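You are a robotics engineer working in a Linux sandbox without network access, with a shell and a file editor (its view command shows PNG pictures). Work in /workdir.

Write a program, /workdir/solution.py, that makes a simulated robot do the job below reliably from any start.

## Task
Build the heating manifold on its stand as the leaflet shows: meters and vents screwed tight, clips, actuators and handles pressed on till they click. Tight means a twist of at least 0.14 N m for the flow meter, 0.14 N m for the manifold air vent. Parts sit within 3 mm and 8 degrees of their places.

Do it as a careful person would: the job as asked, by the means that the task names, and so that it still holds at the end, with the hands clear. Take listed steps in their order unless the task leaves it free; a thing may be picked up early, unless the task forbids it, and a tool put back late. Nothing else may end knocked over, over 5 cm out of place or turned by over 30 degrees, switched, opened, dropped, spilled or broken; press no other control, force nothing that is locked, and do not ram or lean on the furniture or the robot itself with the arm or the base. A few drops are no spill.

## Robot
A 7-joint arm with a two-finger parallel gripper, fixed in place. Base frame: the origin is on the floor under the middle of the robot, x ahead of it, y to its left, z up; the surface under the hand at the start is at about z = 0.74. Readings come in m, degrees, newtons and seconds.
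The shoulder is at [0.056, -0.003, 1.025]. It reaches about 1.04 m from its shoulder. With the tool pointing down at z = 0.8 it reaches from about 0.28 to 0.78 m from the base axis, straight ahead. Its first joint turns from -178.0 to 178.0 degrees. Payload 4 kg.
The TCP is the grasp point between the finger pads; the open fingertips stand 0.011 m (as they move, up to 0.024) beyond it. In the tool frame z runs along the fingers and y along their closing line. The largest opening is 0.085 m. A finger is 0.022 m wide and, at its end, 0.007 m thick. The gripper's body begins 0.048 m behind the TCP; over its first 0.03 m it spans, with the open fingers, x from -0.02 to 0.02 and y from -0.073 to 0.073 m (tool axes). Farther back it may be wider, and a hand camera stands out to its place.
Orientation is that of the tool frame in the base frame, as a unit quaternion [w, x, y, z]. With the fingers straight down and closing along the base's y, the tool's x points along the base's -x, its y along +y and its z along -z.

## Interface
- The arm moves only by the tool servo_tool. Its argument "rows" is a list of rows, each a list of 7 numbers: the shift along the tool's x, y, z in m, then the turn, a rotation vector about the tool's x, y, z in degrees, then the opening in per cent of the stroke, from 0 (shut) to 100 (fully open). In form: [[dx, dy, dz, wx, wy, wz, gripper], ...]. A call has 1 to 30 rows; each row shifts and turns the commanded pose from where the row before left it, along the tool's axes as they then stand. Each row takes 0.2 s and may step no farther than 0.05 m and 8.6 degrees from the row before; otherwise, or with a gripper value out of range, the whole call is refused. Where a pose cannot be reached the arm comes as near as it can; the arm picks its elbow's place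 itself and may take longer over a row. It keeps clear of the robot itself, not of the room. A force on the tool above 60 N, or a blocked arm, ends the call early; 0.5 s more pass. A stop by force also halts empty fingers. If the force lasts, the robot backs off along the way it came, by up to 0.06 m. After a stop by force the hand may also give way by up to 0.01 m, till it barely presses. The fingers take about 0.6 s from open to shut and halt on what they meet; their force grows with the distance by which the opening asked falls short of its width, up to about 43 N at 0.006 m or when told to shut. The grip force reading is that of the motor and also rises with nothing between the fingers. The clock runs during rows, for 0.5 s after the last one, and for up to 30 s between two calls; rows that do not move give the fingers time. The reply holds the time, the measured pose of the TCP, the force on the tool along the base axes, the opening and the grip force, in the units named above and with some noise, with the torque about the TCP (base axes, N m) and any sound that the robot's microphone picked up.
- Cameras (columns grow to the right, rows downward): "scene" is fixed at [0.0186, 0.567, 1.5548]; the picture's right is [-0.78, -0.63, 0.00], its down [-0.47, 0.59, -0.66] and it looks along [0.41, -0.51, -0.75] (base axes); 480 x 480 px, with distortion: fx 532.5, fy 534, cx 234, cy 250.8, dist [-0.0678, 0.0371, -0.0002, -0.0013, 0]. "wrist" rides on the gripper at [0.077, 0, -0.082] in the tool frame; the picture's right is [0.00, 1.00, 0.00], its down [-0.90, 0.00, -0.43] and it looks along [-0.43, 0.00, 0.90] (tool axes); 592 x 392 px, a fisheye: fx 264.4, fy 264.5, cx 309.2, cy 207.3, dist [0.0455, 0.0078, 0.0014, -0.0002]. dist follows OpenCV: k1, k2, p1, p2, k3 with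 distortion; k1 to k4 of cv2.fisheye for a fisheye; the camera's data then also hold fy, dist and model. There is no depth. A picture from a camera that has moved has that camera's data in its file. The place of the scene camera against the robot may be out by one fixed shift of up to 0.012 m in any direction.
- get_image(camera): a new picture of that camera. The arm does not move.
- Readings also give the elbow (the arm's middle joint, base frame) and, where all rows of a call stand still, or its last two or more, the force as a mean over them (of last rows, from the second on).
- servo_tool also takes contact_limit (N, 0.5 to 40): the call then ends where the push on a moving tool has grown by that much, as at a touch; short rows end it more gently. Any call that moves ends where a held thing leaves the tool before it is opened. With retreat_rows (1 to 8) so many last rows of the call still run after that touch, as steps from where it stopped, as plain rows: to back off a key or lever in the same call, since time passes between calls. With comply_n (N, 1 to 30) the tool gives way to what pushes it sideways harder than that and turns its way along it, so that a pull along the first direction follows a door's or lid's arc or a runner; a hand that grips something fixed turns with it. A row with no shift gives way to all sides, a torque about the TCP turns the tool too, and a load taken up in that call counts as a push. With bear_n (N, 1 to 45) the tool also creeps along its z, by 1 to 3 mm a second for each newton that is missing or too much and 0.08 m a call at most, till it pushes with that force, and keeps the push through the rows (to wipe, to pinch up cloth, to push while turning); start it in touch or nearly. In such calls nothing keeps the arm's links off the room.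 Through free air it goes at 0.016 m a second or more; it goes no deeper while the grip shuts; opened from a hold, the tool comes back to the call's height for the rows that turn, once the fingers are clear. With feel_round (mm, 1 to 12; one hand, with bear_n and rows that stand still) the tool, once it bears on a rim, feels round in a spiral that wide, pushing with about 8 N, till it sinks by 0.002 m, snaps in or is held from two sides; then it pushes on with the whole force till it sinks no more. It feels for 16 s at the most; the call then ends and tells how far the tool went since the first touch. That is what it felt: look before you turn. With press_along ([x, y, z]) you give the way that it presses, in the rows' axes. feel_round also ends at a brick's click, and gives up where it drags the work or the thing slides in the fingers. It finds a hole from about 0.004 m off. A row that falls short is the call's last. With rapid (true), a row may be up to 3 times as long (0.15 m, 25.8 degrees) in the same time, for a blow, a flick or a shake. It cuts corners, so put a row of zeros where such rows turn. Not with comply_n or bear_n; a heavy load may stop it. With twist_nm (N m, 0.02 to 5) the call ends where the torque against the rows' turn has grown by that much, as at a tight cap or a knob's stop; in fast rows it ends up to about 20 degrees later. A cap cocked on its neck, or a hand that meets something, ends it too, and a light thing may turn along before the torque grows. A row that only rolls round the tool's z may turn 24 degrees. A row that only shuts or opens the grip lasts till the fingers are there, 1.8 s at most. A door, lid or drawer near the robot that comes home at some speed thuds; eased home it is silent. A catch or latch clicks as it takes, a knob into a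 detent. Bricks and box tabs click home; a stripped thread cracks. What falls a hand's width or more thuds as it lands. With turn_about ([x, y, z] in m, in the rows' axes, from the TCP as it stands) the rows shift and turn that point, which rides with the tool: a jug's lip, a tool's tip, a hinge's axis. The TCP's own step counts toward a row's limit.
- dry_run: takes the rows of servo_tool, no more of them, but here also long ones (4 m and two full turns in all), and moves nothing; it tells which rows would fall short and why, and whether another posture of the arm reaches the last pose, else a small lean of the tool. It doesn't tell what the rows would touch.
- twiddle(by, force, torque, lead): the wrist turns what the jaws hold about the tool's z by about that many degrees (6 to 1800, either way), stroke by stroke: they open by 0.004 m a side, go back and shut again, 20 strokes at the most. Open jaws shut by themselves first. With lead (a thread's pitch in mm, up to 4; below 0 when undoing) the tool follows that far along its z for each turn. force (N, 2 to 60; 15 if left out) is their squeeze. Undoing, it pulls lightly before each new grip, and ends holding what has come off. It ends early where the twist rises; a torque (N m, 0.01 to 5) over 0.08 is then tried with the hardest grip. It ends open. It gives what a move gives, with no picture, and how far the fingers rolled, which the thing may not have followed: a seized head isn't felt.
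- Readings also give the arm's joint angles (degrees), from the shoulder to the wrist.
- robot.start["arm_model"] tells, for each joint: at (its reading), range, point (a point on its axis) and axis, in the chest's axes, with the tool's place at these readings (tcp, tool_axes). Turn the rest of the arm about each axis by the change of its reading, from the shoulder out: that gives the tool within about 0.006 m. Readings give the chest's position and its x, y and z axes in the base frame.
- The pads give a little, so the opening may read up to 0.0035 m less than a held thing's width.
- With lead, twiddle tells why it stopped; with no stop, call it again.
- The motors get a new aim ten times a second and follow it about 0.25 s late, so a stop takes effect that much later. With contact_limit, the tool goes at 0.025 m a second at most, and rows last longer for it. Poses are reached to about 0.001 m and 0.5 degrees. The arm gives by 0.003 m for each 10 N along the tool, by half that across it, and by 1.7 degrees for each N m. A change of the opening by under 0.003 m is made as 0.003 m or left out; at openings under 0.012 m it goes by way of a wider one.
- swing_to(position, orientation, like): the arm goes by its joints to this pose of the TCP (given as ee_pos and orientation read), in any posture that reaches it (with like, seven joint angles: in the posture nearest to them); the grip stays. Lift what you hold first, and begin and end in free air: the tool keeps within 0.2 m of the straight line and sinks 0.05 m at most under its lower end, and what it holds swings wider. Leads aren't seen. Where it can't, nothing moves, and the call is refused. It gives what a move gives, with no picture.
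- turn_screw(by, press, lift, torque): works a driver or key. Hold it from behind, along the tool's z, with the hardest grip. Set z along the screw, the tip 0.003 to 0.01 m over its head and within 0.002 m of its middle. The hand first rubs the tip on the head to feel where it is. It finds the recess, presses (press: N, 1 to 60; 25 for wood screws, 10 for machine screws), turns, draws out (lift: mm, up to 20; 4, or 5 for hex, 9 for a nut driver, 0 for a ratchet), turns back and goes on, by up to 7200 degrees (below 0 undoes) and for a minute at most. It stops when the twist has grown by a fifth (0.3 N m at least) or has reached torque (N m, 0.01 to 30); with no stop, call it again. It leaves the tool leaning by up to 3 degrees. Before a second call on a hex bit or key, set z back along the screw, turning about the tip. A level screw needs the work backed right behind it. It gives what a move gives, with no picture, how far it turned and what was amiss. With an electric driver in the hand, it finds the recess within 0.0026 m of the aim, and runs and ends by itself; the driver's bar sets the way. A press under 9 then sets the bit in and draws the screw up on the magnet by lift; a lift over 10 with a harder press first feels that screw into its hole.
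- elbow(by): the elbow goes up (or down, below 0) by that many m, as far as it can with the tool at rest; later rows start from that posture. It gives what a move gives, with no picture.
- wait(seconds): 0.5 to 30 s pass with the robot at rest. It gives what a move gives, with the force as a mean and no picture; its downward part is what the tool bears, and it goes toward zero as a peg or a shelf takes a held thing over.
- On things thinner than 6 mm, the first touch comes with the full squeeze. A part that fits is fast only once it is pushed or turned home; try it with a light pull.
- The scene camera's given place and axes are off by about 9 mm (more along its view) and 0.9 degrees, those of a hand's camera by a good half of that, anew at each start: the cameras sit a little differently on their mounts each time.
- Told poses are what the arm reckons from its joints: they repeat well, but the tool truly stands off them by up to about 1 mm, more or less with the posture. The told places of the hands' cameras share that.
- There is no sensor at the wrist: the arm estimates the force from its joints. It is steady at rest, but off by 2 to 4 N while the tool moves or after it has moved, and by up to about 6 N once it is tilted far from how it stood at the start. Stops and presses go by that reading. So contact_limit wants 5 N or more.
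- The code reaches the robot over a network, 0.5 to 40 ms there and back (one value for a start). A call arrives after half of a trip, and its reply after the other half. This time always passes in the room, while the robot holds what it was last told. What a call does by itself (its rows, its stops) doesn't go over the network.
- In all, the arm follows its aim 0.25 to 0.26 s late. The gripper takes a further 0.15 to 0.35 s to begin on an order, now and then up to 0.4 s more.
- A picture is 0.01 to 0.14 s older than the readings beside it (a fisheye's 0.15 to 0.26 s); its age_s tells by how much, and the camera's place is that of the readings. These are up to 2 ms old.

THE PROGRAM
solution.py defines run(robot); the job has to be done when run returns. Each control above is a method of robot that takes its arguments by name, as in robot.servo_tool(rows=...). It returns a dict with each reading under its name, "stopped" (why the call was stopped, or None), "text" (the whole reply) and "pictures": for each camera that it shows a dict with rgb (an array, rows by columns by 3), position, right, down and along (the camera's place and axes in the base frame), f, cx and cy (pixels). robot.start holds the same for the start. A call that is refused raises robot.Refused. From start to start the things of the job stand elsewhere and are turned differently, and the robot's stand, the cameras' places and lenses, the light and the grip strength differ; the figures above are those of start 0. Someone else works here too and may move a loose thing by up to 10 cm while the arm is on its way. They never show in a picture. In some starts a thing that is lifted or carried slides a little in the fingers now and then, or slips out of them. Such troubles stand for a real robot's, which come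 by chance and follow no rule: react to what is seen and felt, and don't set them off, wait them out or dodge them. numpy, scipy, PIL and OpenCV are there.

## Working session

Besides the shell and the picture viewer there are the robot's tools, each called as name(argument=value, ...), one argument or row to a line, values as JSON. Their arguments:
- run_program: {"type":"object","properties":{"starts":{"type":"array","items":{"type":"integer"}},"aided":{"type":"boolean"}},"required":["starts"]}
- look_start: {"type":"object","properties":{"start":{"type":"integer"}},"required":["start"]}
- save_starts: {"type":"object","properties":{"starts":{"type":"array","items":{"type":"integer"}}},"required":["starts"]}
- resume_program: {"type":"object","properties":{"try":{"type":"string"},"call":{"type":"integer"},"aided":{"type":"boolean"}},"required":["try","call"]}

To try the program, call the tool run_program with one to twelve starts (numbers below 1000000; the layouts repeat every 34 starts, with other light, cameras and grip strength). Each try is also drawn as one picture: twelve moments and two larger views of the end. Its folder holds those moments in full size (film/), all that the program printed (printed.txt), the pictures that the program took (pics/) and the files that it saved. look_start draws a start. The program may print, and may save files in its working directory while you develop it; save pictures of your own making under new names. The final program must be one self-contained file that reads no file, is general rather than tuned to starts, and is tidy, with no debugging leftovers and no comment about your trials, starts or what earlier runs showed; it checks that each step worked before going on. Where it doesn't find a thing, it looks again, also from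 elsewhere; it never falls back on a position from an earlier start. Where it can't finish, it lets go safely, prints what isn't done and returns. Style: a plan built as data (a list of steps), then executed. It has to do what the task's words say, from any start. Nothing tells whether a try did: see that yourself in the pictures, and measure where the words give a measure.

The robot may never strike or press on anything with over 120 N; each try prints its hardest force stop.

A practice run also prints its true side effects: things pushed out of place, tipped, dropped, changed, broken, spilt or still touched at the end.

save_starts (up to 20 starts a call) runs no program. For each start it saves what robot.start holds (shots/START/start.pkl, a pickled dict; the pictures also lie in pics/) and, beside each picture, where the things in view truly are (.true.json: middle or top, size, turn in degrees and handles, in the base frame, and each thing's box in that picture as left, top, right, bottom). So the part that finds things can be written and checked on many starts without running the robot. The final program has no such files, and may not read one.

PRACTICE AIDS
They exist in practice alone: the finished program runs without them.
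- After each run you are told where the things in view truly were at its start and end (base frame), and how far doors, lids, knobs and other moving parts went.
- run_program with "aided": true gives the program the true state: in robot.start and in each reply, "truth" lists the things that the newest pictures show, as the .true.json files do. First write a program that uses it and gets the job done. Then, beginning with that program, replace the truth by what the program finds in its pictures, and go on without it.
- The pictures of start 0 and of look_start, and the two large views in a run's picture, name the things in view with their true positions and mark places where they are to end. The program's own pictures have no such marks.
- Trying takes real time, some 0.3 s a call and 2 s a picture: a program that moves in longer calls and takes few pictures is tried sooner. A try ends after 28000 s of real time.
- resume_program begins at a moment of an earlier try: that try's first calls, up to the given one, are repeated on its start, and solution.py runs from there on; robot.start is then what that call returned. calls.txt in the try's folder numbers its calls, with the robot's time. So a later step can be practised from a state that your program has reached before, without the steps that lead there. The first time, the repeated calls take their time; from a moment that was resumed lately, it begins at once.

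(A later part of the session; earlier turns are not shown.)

```bash
cd /workdir && cat src/a_geom.py src/b_parts.py src/c_vision.py
```

```text
import contextlib
import functools
import itertools
from dataclasses import dataclass

import cv2
import numpy as np
from scipy.spatial.transform import Rotation

MM = 0.001
X, Y, Z = np.eye(3)
BENCH = 0.74


# ---------------------------------------------------------------- poses

def unit(v):
    v = np.asarray(v, float)
    return v / (np.linalg.norm(v, axis=-1, keepdims=True) + 1e-12)


def pose(position=(0, 0, 0), axes=np.eye(3)):
    T = np.eye(4)
    T[:3, :3], T[:3, 3] = axes, position
    return T


def shift(x=0.0, y=0.0, z=0.0):
    return pose((x, y, z))


def at(x=0.0, y=0.0, z=0.0):
    """A shift given in mm."""
    return shift(x * MM, y * MM, z * MM)


def turn(axis, degrees):
    return pose(axes=Rotation.from_rotvec(unit(axis) * np.radians(degrees)).as_matrix())


def inverse(T):
    return pose(-T[:3, :3].T @ T[:3, 3], T[:3, :3].T)


def apply(T, points):
    return np.asarray(points) @ T[:3, :3].T + T[:3, 3]


def nudged(T, twist, about):
    """T shifted by twist[:3] and turned by twist[3:] (radians) about a point."""
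    R = Rotation.from_rotvec(twist[3:]).as_matrix()
    return pose(about + twist[:3] - R @ about, R) @ T


def angle(a, b):
    return float(np.degrees(np.arccos(np.clip(unit(a) @ unit(b), -1, 1))))


def heading(v):
    return float(np.degrees(np.arctan2(v[1], v[0])))


def wrap(degrees):
    return (degrees + 180) % 360 - 180


def ramp(x, low, high):
    return np.clip((x - low) / (high - low), 0, 1)


# ---------------------------------------------------------------- shapes

# How a material looks against the bench: two chroma values, (R-B)/sum and (R-G)/sum, and the log of its lightness;
# then the spread of its saturation, of its hue and of its lightness.
MATERIALS = {
    "bench": (0, 0, -0.06, 0.013, 0.005, 0.15),
    "steel": (0.02, 0.011, -0.22, 0.055, 0.009, 0.4),
    "white": (0.005, 0.002, 0.48, 0.02, 0.005, 0.27),
    "paper": (0.02, 0.005, 0.55, 0.025, 0.006, 0.28),
    "grey": (0.001, 0.003, -0.15, 0.018, 0.005, 0.34),
    "shade": (0.008, 0.004, -0.4, 0.018, 0.005, 0.22),
    "black": (0.011, 0.006, -0.85, 0.018, 0.005, 0.4),
    "wood": (0.18, 0.083, -0.04, 0.034, 0.007, 0.28),
    "brass": (0.23, 0.076, -0.3, 0.09, 0.014, 0.42),
    "red": (0.3, 0.285, -0.36, 0.14, 0.012, 0.27),
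    "blue": (-0.23, -0.06, -0.28, 0.1, 0.012, 0.25),
    "hole": (0.22, 0.09, -0.85, 0.1, 0.014, 0.5),
    "vague": (np.nan,) * 6,
}
MATERIAL_INDEX = {name: i for i, name in enumerate(MATERIALS)}
MATERIAL_LOOKS = np.array(list(MATERIALS.values()))
VAGUE, FLOOR = MATERIAL_INDEX["vague"], len(MATERIALS)


class Solid:
    """A convex prism or frustum, given in mm: an outline swept from low to high along an axis."""

    def __init__(self, material, outline, low, high, axis="z", taper=1.0):
        outline = np.array(outline, float)
        n, middle = len(outline), outline.mean(0)
        ends = [np.c_[outline, np.full(n, low)], np.c_[middle + (outline - middle) * taper, np.full(n, high)]]
        self.material = MATERIAL_INDEX[material]
        self.corners = v = np.vstack(ends)[:, {"x": [2, 0, 1], "y": [0, 2, 1], "z": [0, 1, 2]}[axis]] * MM
        i = np.arange(n)
        j = (i + 1) % n
        along = np.eye(3)["xyz".index(axis)]
        normals = unit(np.vstack([np.cross(v[j] - v[i], v[i + n] - v[i]), along, along]))
        anchors = v[np.r_[i, 0, n]]
        self.normals = normals * np.sign(((anchors - v.mean(0)) * normals).sum(1))[:, None]
        self.offsets = (self.normals * anchors).sum(1)
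        self.edges = v[np.r_[np.c_[i, j], np.c_[i + n, j + n], np.c_[j, j + n]]]
        self.sides = self.normals[np.r_[np.c_[i, i * 0 + n], np.c_[i, i * 0 + n + 1], np.c_[i, j]]]
        self.centre = v.mean(0)
        self.radius = np.linalg.norm(v - self.centre, axis=1).max()


def box(material, x, y, z):
    """Each extent is (low, high), or one number for a half width about zero."""
    (x0, x1), (y0, y1), (z0, z1) = [(-e, e) if np.isscalar(e) else sorted(e) for e in (x, y, z)]
    return Solid(material, [(x0, y0), (x1, y0), (x1, y1), (x0, y1)], z0, z1)


def rod(material, diameter, low, high, at=(0, 0), axis="z", sides=24, spin=0, taper=1.0):
    """A cylinder, or with six sides a hexagon whose diameter is across the flats."""
    flat = np.cos(np.pi / sides)
    radius = diameter / 2 / (flat if sides == 6 else (1 + flat) / 2)
    a = np.arange(sides) * 2 * np.pi / sides + np.radians(spin)
    return Solid(material, np.c_[np.cos(a), np.sin(a)] * radius + at, low, high, axis, taper)


class Shape:
    """A union of convex solids."""

    def __init__(self, solids):
        self.solids = solids
        self.corners = np.vstack([s.corners for s in solids])
        self.edges = np.vstack([s.edges for s in solids])
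        self.sides = np.vstack([s.sides for s in solids])
        self.sharp = (self.sides[:, 0] * self.sides[:, 1]).sum(1) < 0.9
        self.centre = (self.corners.min(0) + self.corners.max(0)) / 2
        self.radius = np.linalg.norm(self.corners - self.centre, axis=1).max()

    def outside(self, points):
        """How far each point is outside the shape, at least."""
        return np.min([(points @ s.normals.T - s.offsets).max(-1) for s in self.solids], 0)

    @functools.lru_cache(None)
    def skin(self, spacing_mm):
        """Points all over the surface, the sharp edges among them."""
        spacing, found = spacing_mm * MM, []
        for s in self.solids:
            found += [np.linspace(a, b, int(np.linalg.norm(b - a) / spacing) + 2) for a, b in s.edges]
        for s in self.solids:
            sides = [np.linspace(a, b, int((b - a) / spacing) + 2) for a, b in zip(s.corners.min(0), s.corners.max(0))]
            grid = np.stack(np.meshgrid(*sides), -1).reshape(-1, 3)
            height = grid @ s.normals.T - s.offsets
            near = (height.max(1) < 1e-6) & (height.max(1) > -spacing * 0.7)
            found.append(grid[near] - s.normals[height[near].argmax(1)] * height[near].max(1, keepdims=True))
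        points = np.vstack(found)
        points = points[self.outside(points) > -0.5 * MM]
        return points[np.unique(np.floor(points / spacing * 1.4 + 0.01), axis=0, return_index=True)[1]]

    def facets(self):
        """Points spread evenly over the surface, with normals and materials; rare materials have longer normals."""
        rng, found = np.random.default_rng(0), []
        for way in unit(np.array([v for v in itertools.product((-1, 0, 1), repeat=3) if any(v)])):
            origin = self.centre + way * self.radius * 30
            across = np.linalg.svd(way[None])[2][1:]
            rays = unit(self.centre + rng.uniform(-1, 1, (600, 2)) @ across * self.radius - origin)
            depth, material, normal = self.cast(origin, rays)
            k = np.isfinite(depth) & (material != VAGUE)
            found.append(np.c_[origin + rays[k] * depth[k, None], normal[k], material[k]])
        found = rng.permutation(np.vstack(found))[:6000]
        chosen, far = [], np.full(len(found), np.inf)
        for _ in range(int(150 + 1500 * self.radius)):
            chosen.append(found[far.argmax()])
            far = np.minimum(far, np.linalg.norm((found - chosen[-1])[:, :6] * np.repeat([1, 2 * MM], 3), axis=1))
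        chosen = np.array(chosen, np.float32)
        material = chosen[:, 6].astype(int)
        weight = np.float32(np.maximum(np.bincount(material) / len(chosen), 0.06)[material, None] ** -0.5)
        return chosen[:, :3], chosen[:, 3:6] * weight * 4 / weight.sum(), material

    def ridges(self):
        """Points spread along the outer edges: places, directions, the normals on both sides, and sharpness."""
        length = np.linalg.norm(self.edges[:, 1] - self.edges[:, 0], axis=1)
        length *= np.concatenate([np.full(len(s.edges), s.material != VAGUE) for s in self.solids])
        marks = (np.arange(900) + 0.5) / 900 * length.sum()
        k = np.searchsorted(np.cumsum(length), marks)
        along = self.edges[k, 1] - self.edges[k, 0]
        points = self.edges[k, 1] - along * ((np.cumsum(length)[k] - marks) / length[k])[:, None]
        outer = np.all([self.outside(points + (self.sides[k, i] - 0.3 * self.sides[k, 1 - i]) * 0.5 * MM) > 0 for i in (0, 1)], 0)
        keep = np.nonzero(outer)[0]
        keep = keep[::int(self.sharp[k[keep]].sum() / (120 + 1000 * self.radius)) + 1]
        return np.float32(points[keep]), np.float32(unit(along[keep])), np.float32(self.sides[k[keep]]), self.sharp[k[keep]]

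    def cast(self, origin, rays):
        """Distance along each unit ray to the first solid (inf: none), its material and its normal there."""
        depth, material, normal = np.full(len(rays), np.inf), np.zeros(len(rays), int), np.zeros_like(rays)
        for s in self.solids:
            to = s.centre - origin
            k = np.nonzero(to @ to - np.maximum(rays @ to, 0) ** 2 < s.radius ** 2)[0]
            if len(k):
                slope = rays[k] @ s.normals.T + 1e-12
                t = (s.offsets - s.normals @ origin) / slope
                entries = np.where(slope < 0, t, 0)
                enter = entries.max(1)
                first = (enter < np.where(slope > 0, t, np.inf).min(1)) & (enter < depth[k])
                k = k[first]
                depth[k], material[k], normal[k] = enter[first], s.material, s.normals[entries[first].argmax(1)]
        return depth, material, normal


# ---------------------------------------------------------------- the things of the job (mm, z up when fitted)

SADDLE_X, BAR_Y, BAR_Z = 88, {"red": 45, "blue": -45}, {"red": 122, "blue": 67}
PORTS_X, VENT_X, STEM_X, PORT_Z = (-50, 0, 50), 128, -132, 28


def stand_shape():
    solids = [box("wood", 124.4, 84.4, (0, 10))]
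    for x in (-SADDLE_X, SADDLE_X):
        solids.append(box("steel", (x - 14.7, x + 14.7), 79.5, (10, 12)))
        for colour, y in BAR_Y.items():
            seat = BAR_Z[colour] - 16
            solids.append(box("steel", (x - 7.7, x + 7.7), (y - 26, y + 26), (10, seat)))
            solids.append(box(colour, (x - 7.9, x + 7.9), (y - 26.2, y + 26.2), (seat - 18.8, seat - 8.5)))
            solids += [box("vague", (x - 8, x + 8), (y + k * 15.5, y + k * 22), (seat, seat + 24)) for k in (1, -1)]
    return Shape(solids)


def bar_shape(colour):
    solids = [box("steel", (-100, 101), 15.6, 15.6), box(colour, 70, 15.8, (-6.3, 3.7)), box("brass", (101, 145), 14.2, 14.2),
              rod("brass", 31, -149, -112, axis="x"), rod("brass", 17.8, 0, 23, (STEM_X, 0)),
              box("brass", (STEM_X - 4, STEM_X + 4), 2.7, (23, 33))]
    solids += [rod("brass", 32, x, x + 11, axis="x", sides=6, spin=30) for x in (-159, -111)]
    solids += [box(colour, (x - 1.2, x + 1.2), 19.6, (-18, 18.9)) for x in (-98, -78, 78, 98)]
    solids += [rod("vague", 20, -40, -15, (x, 0), sides=12) for x in PORTS_X]
    for x in PORTS_X + (VENT_X,):
        if colour == "red" or x == VENT_X:
            solids += [rod("brass", 24.3, 0, PORT_Z, (x, 0)), rod("hole", 12.5, 20, PORT_Z + 0.05, (x, 0))]
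        else:
            solids += [rod("brass", 31.5, 0, 19.7, (x, 0)), rod("grey", 23.4, 0, PORT_Z, (x, 0))]
    return Shape(solids)


def cradle_shape():
    blocks = [box("wood", (k * 81.3, k * 95), 24.4, (0, 30.5)) for k in (1, -1)]
    lugs = [box("wood", (k * 81.3, k * 95), (j * 18, j * 24.4), (0, 38)) for k in (1, -1) for j in (1, -1)]
    return Shape([box("wood", 99, 24.4, (0, 5.5))] + blocks + lugs)


def holder_shape(holes):
    return Shape([box("wood", holes[-1] + 25.8, 14.1, (0, 16))] + [rod("hole", 13.7, 1, 16.05, (x, 0)) for x in holes])


def leaflet_shape():
    return Shape([Solid("paper", [(0, 0), (2, 0), (147, 267), (145, 267)], -210, 210, "x")])


def clip_shape():
    bridge = [(-25.5, 28.3), (25.5, 28.3), (25.5, 33), (22.5, 36), (-22.5, 36), (-25.5, 33)]
    legs = [[(k * 25.5, 0), (k * 25.5, 28.3), (k * 21.5, 28.3), (k * 21.5, 5), (k * 24.5, 0)] for k in (1, -1)]
    pad = Solid("black", [(-6, 26), (6, 26), (8, 28.3), (-8, 28.3)], -21.5, 21.5, "x")
    return Shape([pad] + [Solid("black", side, -8, 8, "y") for side in [bridge] + legs])


def handle_shape(colour):
    wings = [[(k * 9, 3), (k * 14, 3), (k * 25, 12), (k * 25, 21), (k * 13, 21), (k * 9, 16)] for k in (1, -1)]
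    return Shape([box(colour, 9, 7.6, (0, 16))] + [Solid(colour, wing, -3, 3, "y") for wing in wings])


def meter_shape():
    return Shape([rod("brass", 11.2, 0, 12), rod("brass", 23.8, 12, 24, sides=6), rod("white", 14.4, 24, 62),
                  rod("white", 14.4, 62, 64, taper=0.7), rod("red", 14.6, 40, 45)])


def ring_shape():
    return Shape([rod("red", 24.7, 0, 13.7), rod("vague", 17, -0.05, 13.75)])


def vent_shape():
    return Shape([rod("brass", 11.3, 0, 12), rod("brass", 22, 12, 18), rod("brass", 24.5, 18, 20, taper=1.16),
                  rod("brass", 28.4, 20, 49), rod("brass", 28.4, 49, 51.5, taper=0.82), rod("black", 9, 51.5, 58)])


def actuator_shape():
    return Shape([rod("grey", 40, 0, 11.5, sides=32), rod("white", 40.1, 11.5, 47, sides=32),
                  rod("white", 40.1, 47, 50, sides=32, taper=0.85), rod("blue", 15, 49, 50.1), rod("vague", 25, -0.05, 1)])


UPRIGHT, LYING, UPSIDE_DOWN = np.eye(4), turn(X, 90), turn(X, 180)


@dataclass(eq=False)
class Kind:
    name: str
    shape: Shape
    colours: tuple = ()                 # the materials by which it catches the eye
    plain: float = 1                    # how plainly it shows in a clear picture
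    count: int = 1
    spins: int = 1                      # in how many turns about its z it is the same
    rests: tuple = (UPRIGHT,)           # the ways in which it lies on a level top; it is put down in the first
    grips: tuple = ()                   # closing axis, grip point (mm) and width (mm), the surest first

    @property
    def stands(self):
        return self.rests[0] is UPRIGHT

    def resting(self, rest, place, yaw=0.0):
        """Its pose with its middle over a place on a level top."""
        corners = apply(rest, self.shape.corners)
        return pose(place) @ turn(Z, yaw) @ pose(-np.r_[apply(rest, self.shape.centre)[:2], corners[:, 2].min()]) @ rest


def across(width, heights, axis=X):
    return tuple((axis, (0, 0, z), width) for z in heights)


BENCH_TOP = Shape([box("bench", 640, (-270, 415), 20)])
STAND = Kind("stand", stand_shape(), ("wood",), 0.5)
LEAFLET = Kind("leaflet", leaflet_shape(), ("paper",), 0.4)
LEAFLET_ROOM = Kind("leaflet", Shape([Solid("vague", [(-6, 0), (220, 0), (165, 275), (143, 275)], -215, 215, "x")]))
CRADLE = Kind("cradle", cradle_shape(), ("wood",), 0.4, 2, 2)
HOLDERS = [Kind("holder", holder_shape(holes), ("wood",), 2.4, 1, 2) for holes in ((-60, 0, 60), (-30, 30))]
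BARS = {colour: Kind(name, bar_shape(colour), (colour, "brass"), plain,
                     grips=tuple((Y, (x - 12, 0, 2), 32) for x in (0, -8, 8, -16, 16, -26, 26)))
        for colour, name, plain in (("blue", "return bar", 0.45), ("red", "flow bar", 0.8))}
BAR_ENDS = Shape([solid for solid in BARS["red"].shape.solids if abs(solid.centre[0]) > 0.1])
HANDLES = {colour: Kind(colour + " handle", handle_shape(colour), (colour,), 1.6, 1, 2, (UPRIGHT, LYING, UPSIDE_DOWN),
                        across(50, [16]) + across(15.5, [9], Y)) for colour in BARS}
CLIP = Kind("saddle clip", clip_shape(), ("black",), 1.0, 4, 2, (UPRIGHT, LYING, UPSIDE_DOWN, turn(Y, 90)),
            across(51, [27, 21]) + across(16, [31, 34.5], Y) + across(10, [31], Z))
METER = Kind("flow meter", meter_shape(), ("brass", "white"), 0.65, 3, 24, (turn(X, 97), turn(X, 84), UPRIGHT),
             across(14.4, [40, 46, 52]) + across(64, [32], Z))
RING = Kind("lock ring", ring_shape(), ("red",), 2.5, 3, 24, (UPRIGHT, LYING), across(25, [7]) + across(14, [7], Z))
VENT = Kind("air vent", vent_shape(), ("brass",), 1.1, 2, 24, (LYING, UPRIGHT),
            across(28.4, [36, 42, 30]) + across(58, [29], Z))
ACTUATOR = Kind("actuator", actuator_shape(), ("white",), 1.0, 3, 24, (UPRIGHT, LYING, UPSIDE_DOWN),
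                across(40, [30, 37, 23]) + across(50, [25], Z))
FITTINGS = [HOLDERS[0], CRADLE, HOLDERS[1]]
SMALL_PARTS = [ACTUATOR, VENT, METER, *HANDLES.values(), RING, CLIP]


@dataclass(eq=False)
class Thing:
    kind: Kind
    T: np.ndarray
    sure: float = 1
    seen: float = 1
    loose: bool = True
    tries: int = 0                      # how often it has been tried since it was last pushed elsewhere

    @property
    def body(self):
        return self.kind.shape, self.T

    @property
    def centre(self):
        return apply(self.T, self.kind.shape.centre)


# ---------------------------------------------------------------- pictures

def chroma(rgb):
    total = rgb.sum(-1) + 30.0
    return np.stack([(rgb[..., 0] - rgb[..., 2]) / total, (rgb[..., 0] - rgb[..., 1]) / total], -1)


CAMERA = pose((0.077, 0, -0.082), np.c_[Y, unit((-0.9024, 0, -0.4308)), unit((-0.4308, 0, 0.9024))])


class View:
    """A picture of the hand's camera, taken with the TCP at a given place and the fingers at a given width."""

    def __init__(self, picture, tcp, width, mount):
        self.rgb = picture["rgb"]
        self.focal = np.array([picture["f"], picture["fy"]])
        self.middle, self.lens = np.array([picture["cx"], picture["cy"]]), picture["dist"]
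        axes = Rotation.from_matrix(np.array([picture["right"], picture["down"], picture["along"]]).T).as_matrix()
        self.tool, self.width = pose(tcp, axes @ CAMERA[:3, :3].T), width
        self.set_mount(mount)

    def set_mount(self, mount):
        """mount: the camera's true pose in the tool frame."""
        self.T = self.tool @ mount
        self.eye = self.T[:3, 3]

    def spread(self, r2):
        k = self.lens
        return 1 + r2 * (k[0] + r2 * (k[1] + r2 * (k[2] + r2 * k[3])))

    def project(self, points):
        eye, axes, focal, middle = (a.astype(points.dtype) for a in (self.eye, self.T[:3, :3], self.focal, self.middle))
        c = (points - eye) @ axes
        r = np.hypot(c[..., 0], c[..., 1]) + 1e-12
        t = np.arctan2(r, c[..., 2])
        return c[..., :2] * (t * self.spread(t * t) / r)[..., None] * focal + middle

    def rays(self, pixels):
        xy = (pixels - self.middle) / self.focal
        t = r = np.linalg.norm(xy, axis=-1, keepdims=True) + 1e-12
        for _ in range(8):
            t = r / self.spread(t * t)
        return np.concatenate([xy / r * np.sin(t), np.cos(t)], -1) @ self.T[:3, :3].T

    def shows(self, pixels, margin=2):
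        inside = ((pixels > margin) & (pixels < np.array(self.rgb.shape[1::-1]) - 1 - margin)).all(-1)
        return inside & (np.linalg.norm((pixels - self.middle) / self.focal, axis=-1) < 1.1)


def sample(image, pixels):
    flat = np.ascontiguousarray(pixels, np.float32).reshape(-1, 2)
    count = len(flat)
    flat = np.resize(flat, (count // 1024 + 1, 1024, 2))
    values = cv2.remap(image, flat, None, cv2.INTER_LINEAR, borderMode=cv2.BORDER_REPLICATE)
    return values.reshape((-1,) + image.shape[2:])[:count].reshape(pixels.shape[:-1] + image.shape[2:])


def first_hits(view, rays, bodies):
    """Depth, material, surface normal and index of the first of the bodies (shape, pose) that each ray meets."""
    depth, material, which = np.full(len(rays), np.inf), np.zeros(len(rays), int), np.full(len(rays), -1)
    facet = np.zeros_like(rays)
    for i, (shape, T) in enumerate(bodies):
        to = apply(T, shape.centre) - view.eye
        k = np.nonzero(to @ to - np.maximum(rays @ to, 0) ** 2 < shape.radius ** 2)[0]
        if len(k):
            d, m, n = shape.cast(apply(inverse(T), view.eye), rays[k] @ T[:3, :3])
            nearer = d < depth[k]
            k = k[nearer]
            depth[k], material[k], facet[k], which[k] = d[nearer], m[nearer], n[nearer] @ T[:3, :3].T, i
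    return depth, material, facet, which


# ---------------------------------------------------------------- fitting shapes to the edges in pictures

STEP = 0.5


def outline(shape, T, view, others=(), spacing=2.5):
    """Visible points on the shape's edges: places, pixels, normals, and how the look changes across them."""
    eye = apply(inverse(T), view.eye)
    facing = np.einsum("esk,ek->es", shape.sides, eye - shape.edges.mean(1)) > 0
    rim = np.nonzero(facing[:, 0] != facing[:, 1])[0]
    chosen = np.r_[rim, np.nonzero(facing.all(1) & shape.sharp)[0]]
    ends = apply(T, shape.edges[chosen])
    length = np.linalg.norm(np.diff(view.project(ends), axis=1)[:, 0], axis=1).clip(1e-6, 600)
    total = np.cumsum(length)
    marks = np.arange(spacing / 2, total[-1], spacing)
    k = np.searchsorted(total, marks)
    along = ends[k, 1] - ends[k, 0]
    points = ends[k, 1] - along * ((total[k] - marks) / length[k])[:, None]
    pixels = view.project(points)
    normals = unit(view.project(points + unit(along) * 1e-4) - pixels)[:, ::-1] * [1, -1]
    keep = view.shows(pixels, 4)
    points, pixels, normals, edge = points[keep], pixels[keep], normals[keep], chosen[k][keep]
    rays = view.rays(np.vstack([pixels + 0.4 * normals, pixels - 0.4 * normals]))
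    depth, material, facet, which = (np.stack(np.split(a, 2)) for a in first_hits(view, rays, [(shape, T), *others]))
    distance = np.linalg.norm(points - view.eye, axis=1)
    looks = MATERIAL_LOOKS[material]
    change = (looks[0] - looks[1])[:, :3]
    change[:, 2] *= np.abs(change[:, 2]) > np.hypot(*looks[..., 5])
    coloured = np.hypot(change[:, 0], change[:, 1]) > 0.13
    keep = (depth > distance * 0.975).all(0) & ((depth < distance * 1.04) & (which == 0)).any(0)
    rise = (facet[0] * facet[1]).sum(1) < 0.9
    keep &= ~np.isnan(change[:, 0]) & (coloured | (change[:, 2] != 0) | rise)
    change[coloured, 2], change[~coloured, :2] = 0, 0
    return points[keep], pixels[keep], normals[keep], unit(np.nan_to_num(change[keep])), edge[keep]


def edge_profiles(view, pixels, normals, change, reach):
    """How well the expected edge shows at each half pixel along the normals; only the peaks are kept."""
    half = int(reach / STEP)
    steps = np.arange(-half - 6, half + 7) * STEP
    line = pixels[:, None] + steps[:, None] * normals[:, None]
    across = normals[:, None, ::-1] * [1, -1]
    rgb = sample(np.float32(view.rgb), np.array([line - across, line, line + across])).mean(0)

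    def at(k):
        return rgb[:, 6 + k:len(steps) - 6 + k]

    slope = (at(1) + at(2) - at(-1) - at(-2)) / 2
    grey = slope.mean(-1)
    strength = np.sqrt(grey ** 2 + 3 * ((slope - grey[..., None]) ** 2).mean(-1))
    ahead, behind = (at(2) + at(3) + at(4)) / 3, (at(-2) + at(-3) + at(-4)) / 3
    tint = np.einsum("nkc,nc->nk", chroma(ahead) - chroma(behind), change[:, :2])
    light = np.log((ahead.sum(-1) + 30) / (behind.sum(-1) + 30)) * change[:, 2:]
    uncoloured = ~change[:, :2].any(1, keepdims=True)
    strength = strength * np.maximum(ramp(tint, 0.02, 0.14) + ramp(light, 0.02, 0.2), 0.5 * uncoloured)
    left, mid, right = strength[:, :-2], strength[:, 1:-1], strength[:, 2:]
    peak = (mid > left) & (mid >= right)
    offset = steps[7:-7] + STEP * np.where(peak, (right - left) / (2 * (2 * mid - left - right) + 1e-6), 0)
    score = peak * mid ** 2 / (mid ** 2 + 12.0 ** 2) * np.sqrt(mid / (mid.max(1, keepdims=True) + 1e-6))
    best = np.argsort(-score, axis=1)[:, :4]
    return np.take_along_axis(offset, best, 1), np.take_along_axis(score, best, 1)


def observe(shape, T, view, others, reach):
    """Edge points, the pixels that each moves across its edge per metre, and where edges show near it."""
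    points, pixels, normals, change, edge = outline(shape, T, view, others)
    gain = np.stack([((view.project(points + e * 1e-4) - pixels) * normals).sum(1) / 1e-4 for e in np.eye(3)], 1)
    return (points, gain, *edge_profiles(view, pixels, normals, change, reach), edge)


def agree(J, offsets, scores, stiffness, start, blur):
    """The parameters that bring most points onto edges, by annealed least squares; stiffness pulls them to start."""
    x = np.zeros(J.shape[1])
    for sigma in np.geomspace(blur, 0.6, 7):
        for _ in range(2):
            miss = offsets - (J @ x)[:, None]
            w = scores * np.exp(-0.5 * (miss / sigma) ** 2)
            w /= (w.sum(1, keepdims=True) + 0.2) * max(sigma, 1.0) ** 2
            H = J.T @ (J * w.sum(1)[:, None]) + np.diag(stiffness)
            x = x + np.linalg.solve(H, J.T @ (w * miss).sum(1) + stiffness * (start - x))
    support = (scores * np.exp(-0.5 * ((offsets - (J @ x)[:, None]) / 0.9) ** 2)).max(1)
    return x, support


def fit(shape, T, views, sigma, others=lambda view: (), reaches=(6, 3), axes=np.eye(3)):
    """Refine a pose on the edges in the views. sigma: how unsure it is along (mm) and about (degrees) the axes.

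    Returns the pose and the share of the outline that lies on edges."""
    stiffness = 1 / np.r_[np.array(sigma[:3]) * MM, np.radians(sigma[3:])].clip(1e-7) ** 2
    gone, support = np.zeros(6), np.zeros(1)
    for reach in reaches:
        centre = apply(T, shape.centre)
        points, gain, offsets, scores, _ = (np.concatenate(a) for a in zip(
            *[observe(shape, T, view, others(view), reach) for view in views]))
        if len(points) < 20:
            return T, 0.0
        J = np.c_[gain @ axes, np.cross(points - centre, gain) @ axes]
        x, support = agree(J, offsets, scores, stiffness, -gone, reach / 2)
        T, gone = nudged(T, np.r_[axes @ x[:3], axes @ x[3:]], centre), gone + x
    return T, float(support.mean())


def calibrate(things, views, mount):
    """Fit the camera's pose on the hand, together with the poses of things on the bench, to the edges in the views."""
    sigma = np.r_[[8 * MM] * 3, [0.015] * 3, np.tile([0.02, 0.02, 1e-4, 1e-3, 1e-3, 0.1], len(things))]
    gone = np.zeros(len(sigma))
    for reach in (10, 8, 5, 3, 3):
        found = []
        for (k, thing), view in itertools.product(enumerate(things), views):
            others = [(shape, view.tool) for shape in hand_in_view(round(view.width / MM))]
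            points, gain, offsets, scores, _ = observe(*thing.body, view, others, reach)
            J = np.zeros((len(points), len(sigma)))
            J[:, :6] = -np.c_[gain @ view.T[:3, :3], np.cross(points - view.eye, gain) @ view.T[:3, :3]]
            J[:, 6 + 6 * k:12 + 6 * k] = np.c_[gain, np.cross(points - thing.T[:3, 3], gain)]
            found.append((J, offsets, scores))
        x, support = agree(*(np.concatenate(a) for a in zip(*found)), 20 / sigma ** 2, -gone, reach / 2)
        mount, gone = mount @ nudged(np.eye(4), x[:6], np.zeros(3)), gone + x
        for k, thing in enumerate(things):
            thing.T = nudged(thing.T, x[6 + 6 * k:12 + 6 * k], thing.T[:3, 3])
        for view in views:
            view.set_mount(mount)
    return mount, float(support.mean())
```

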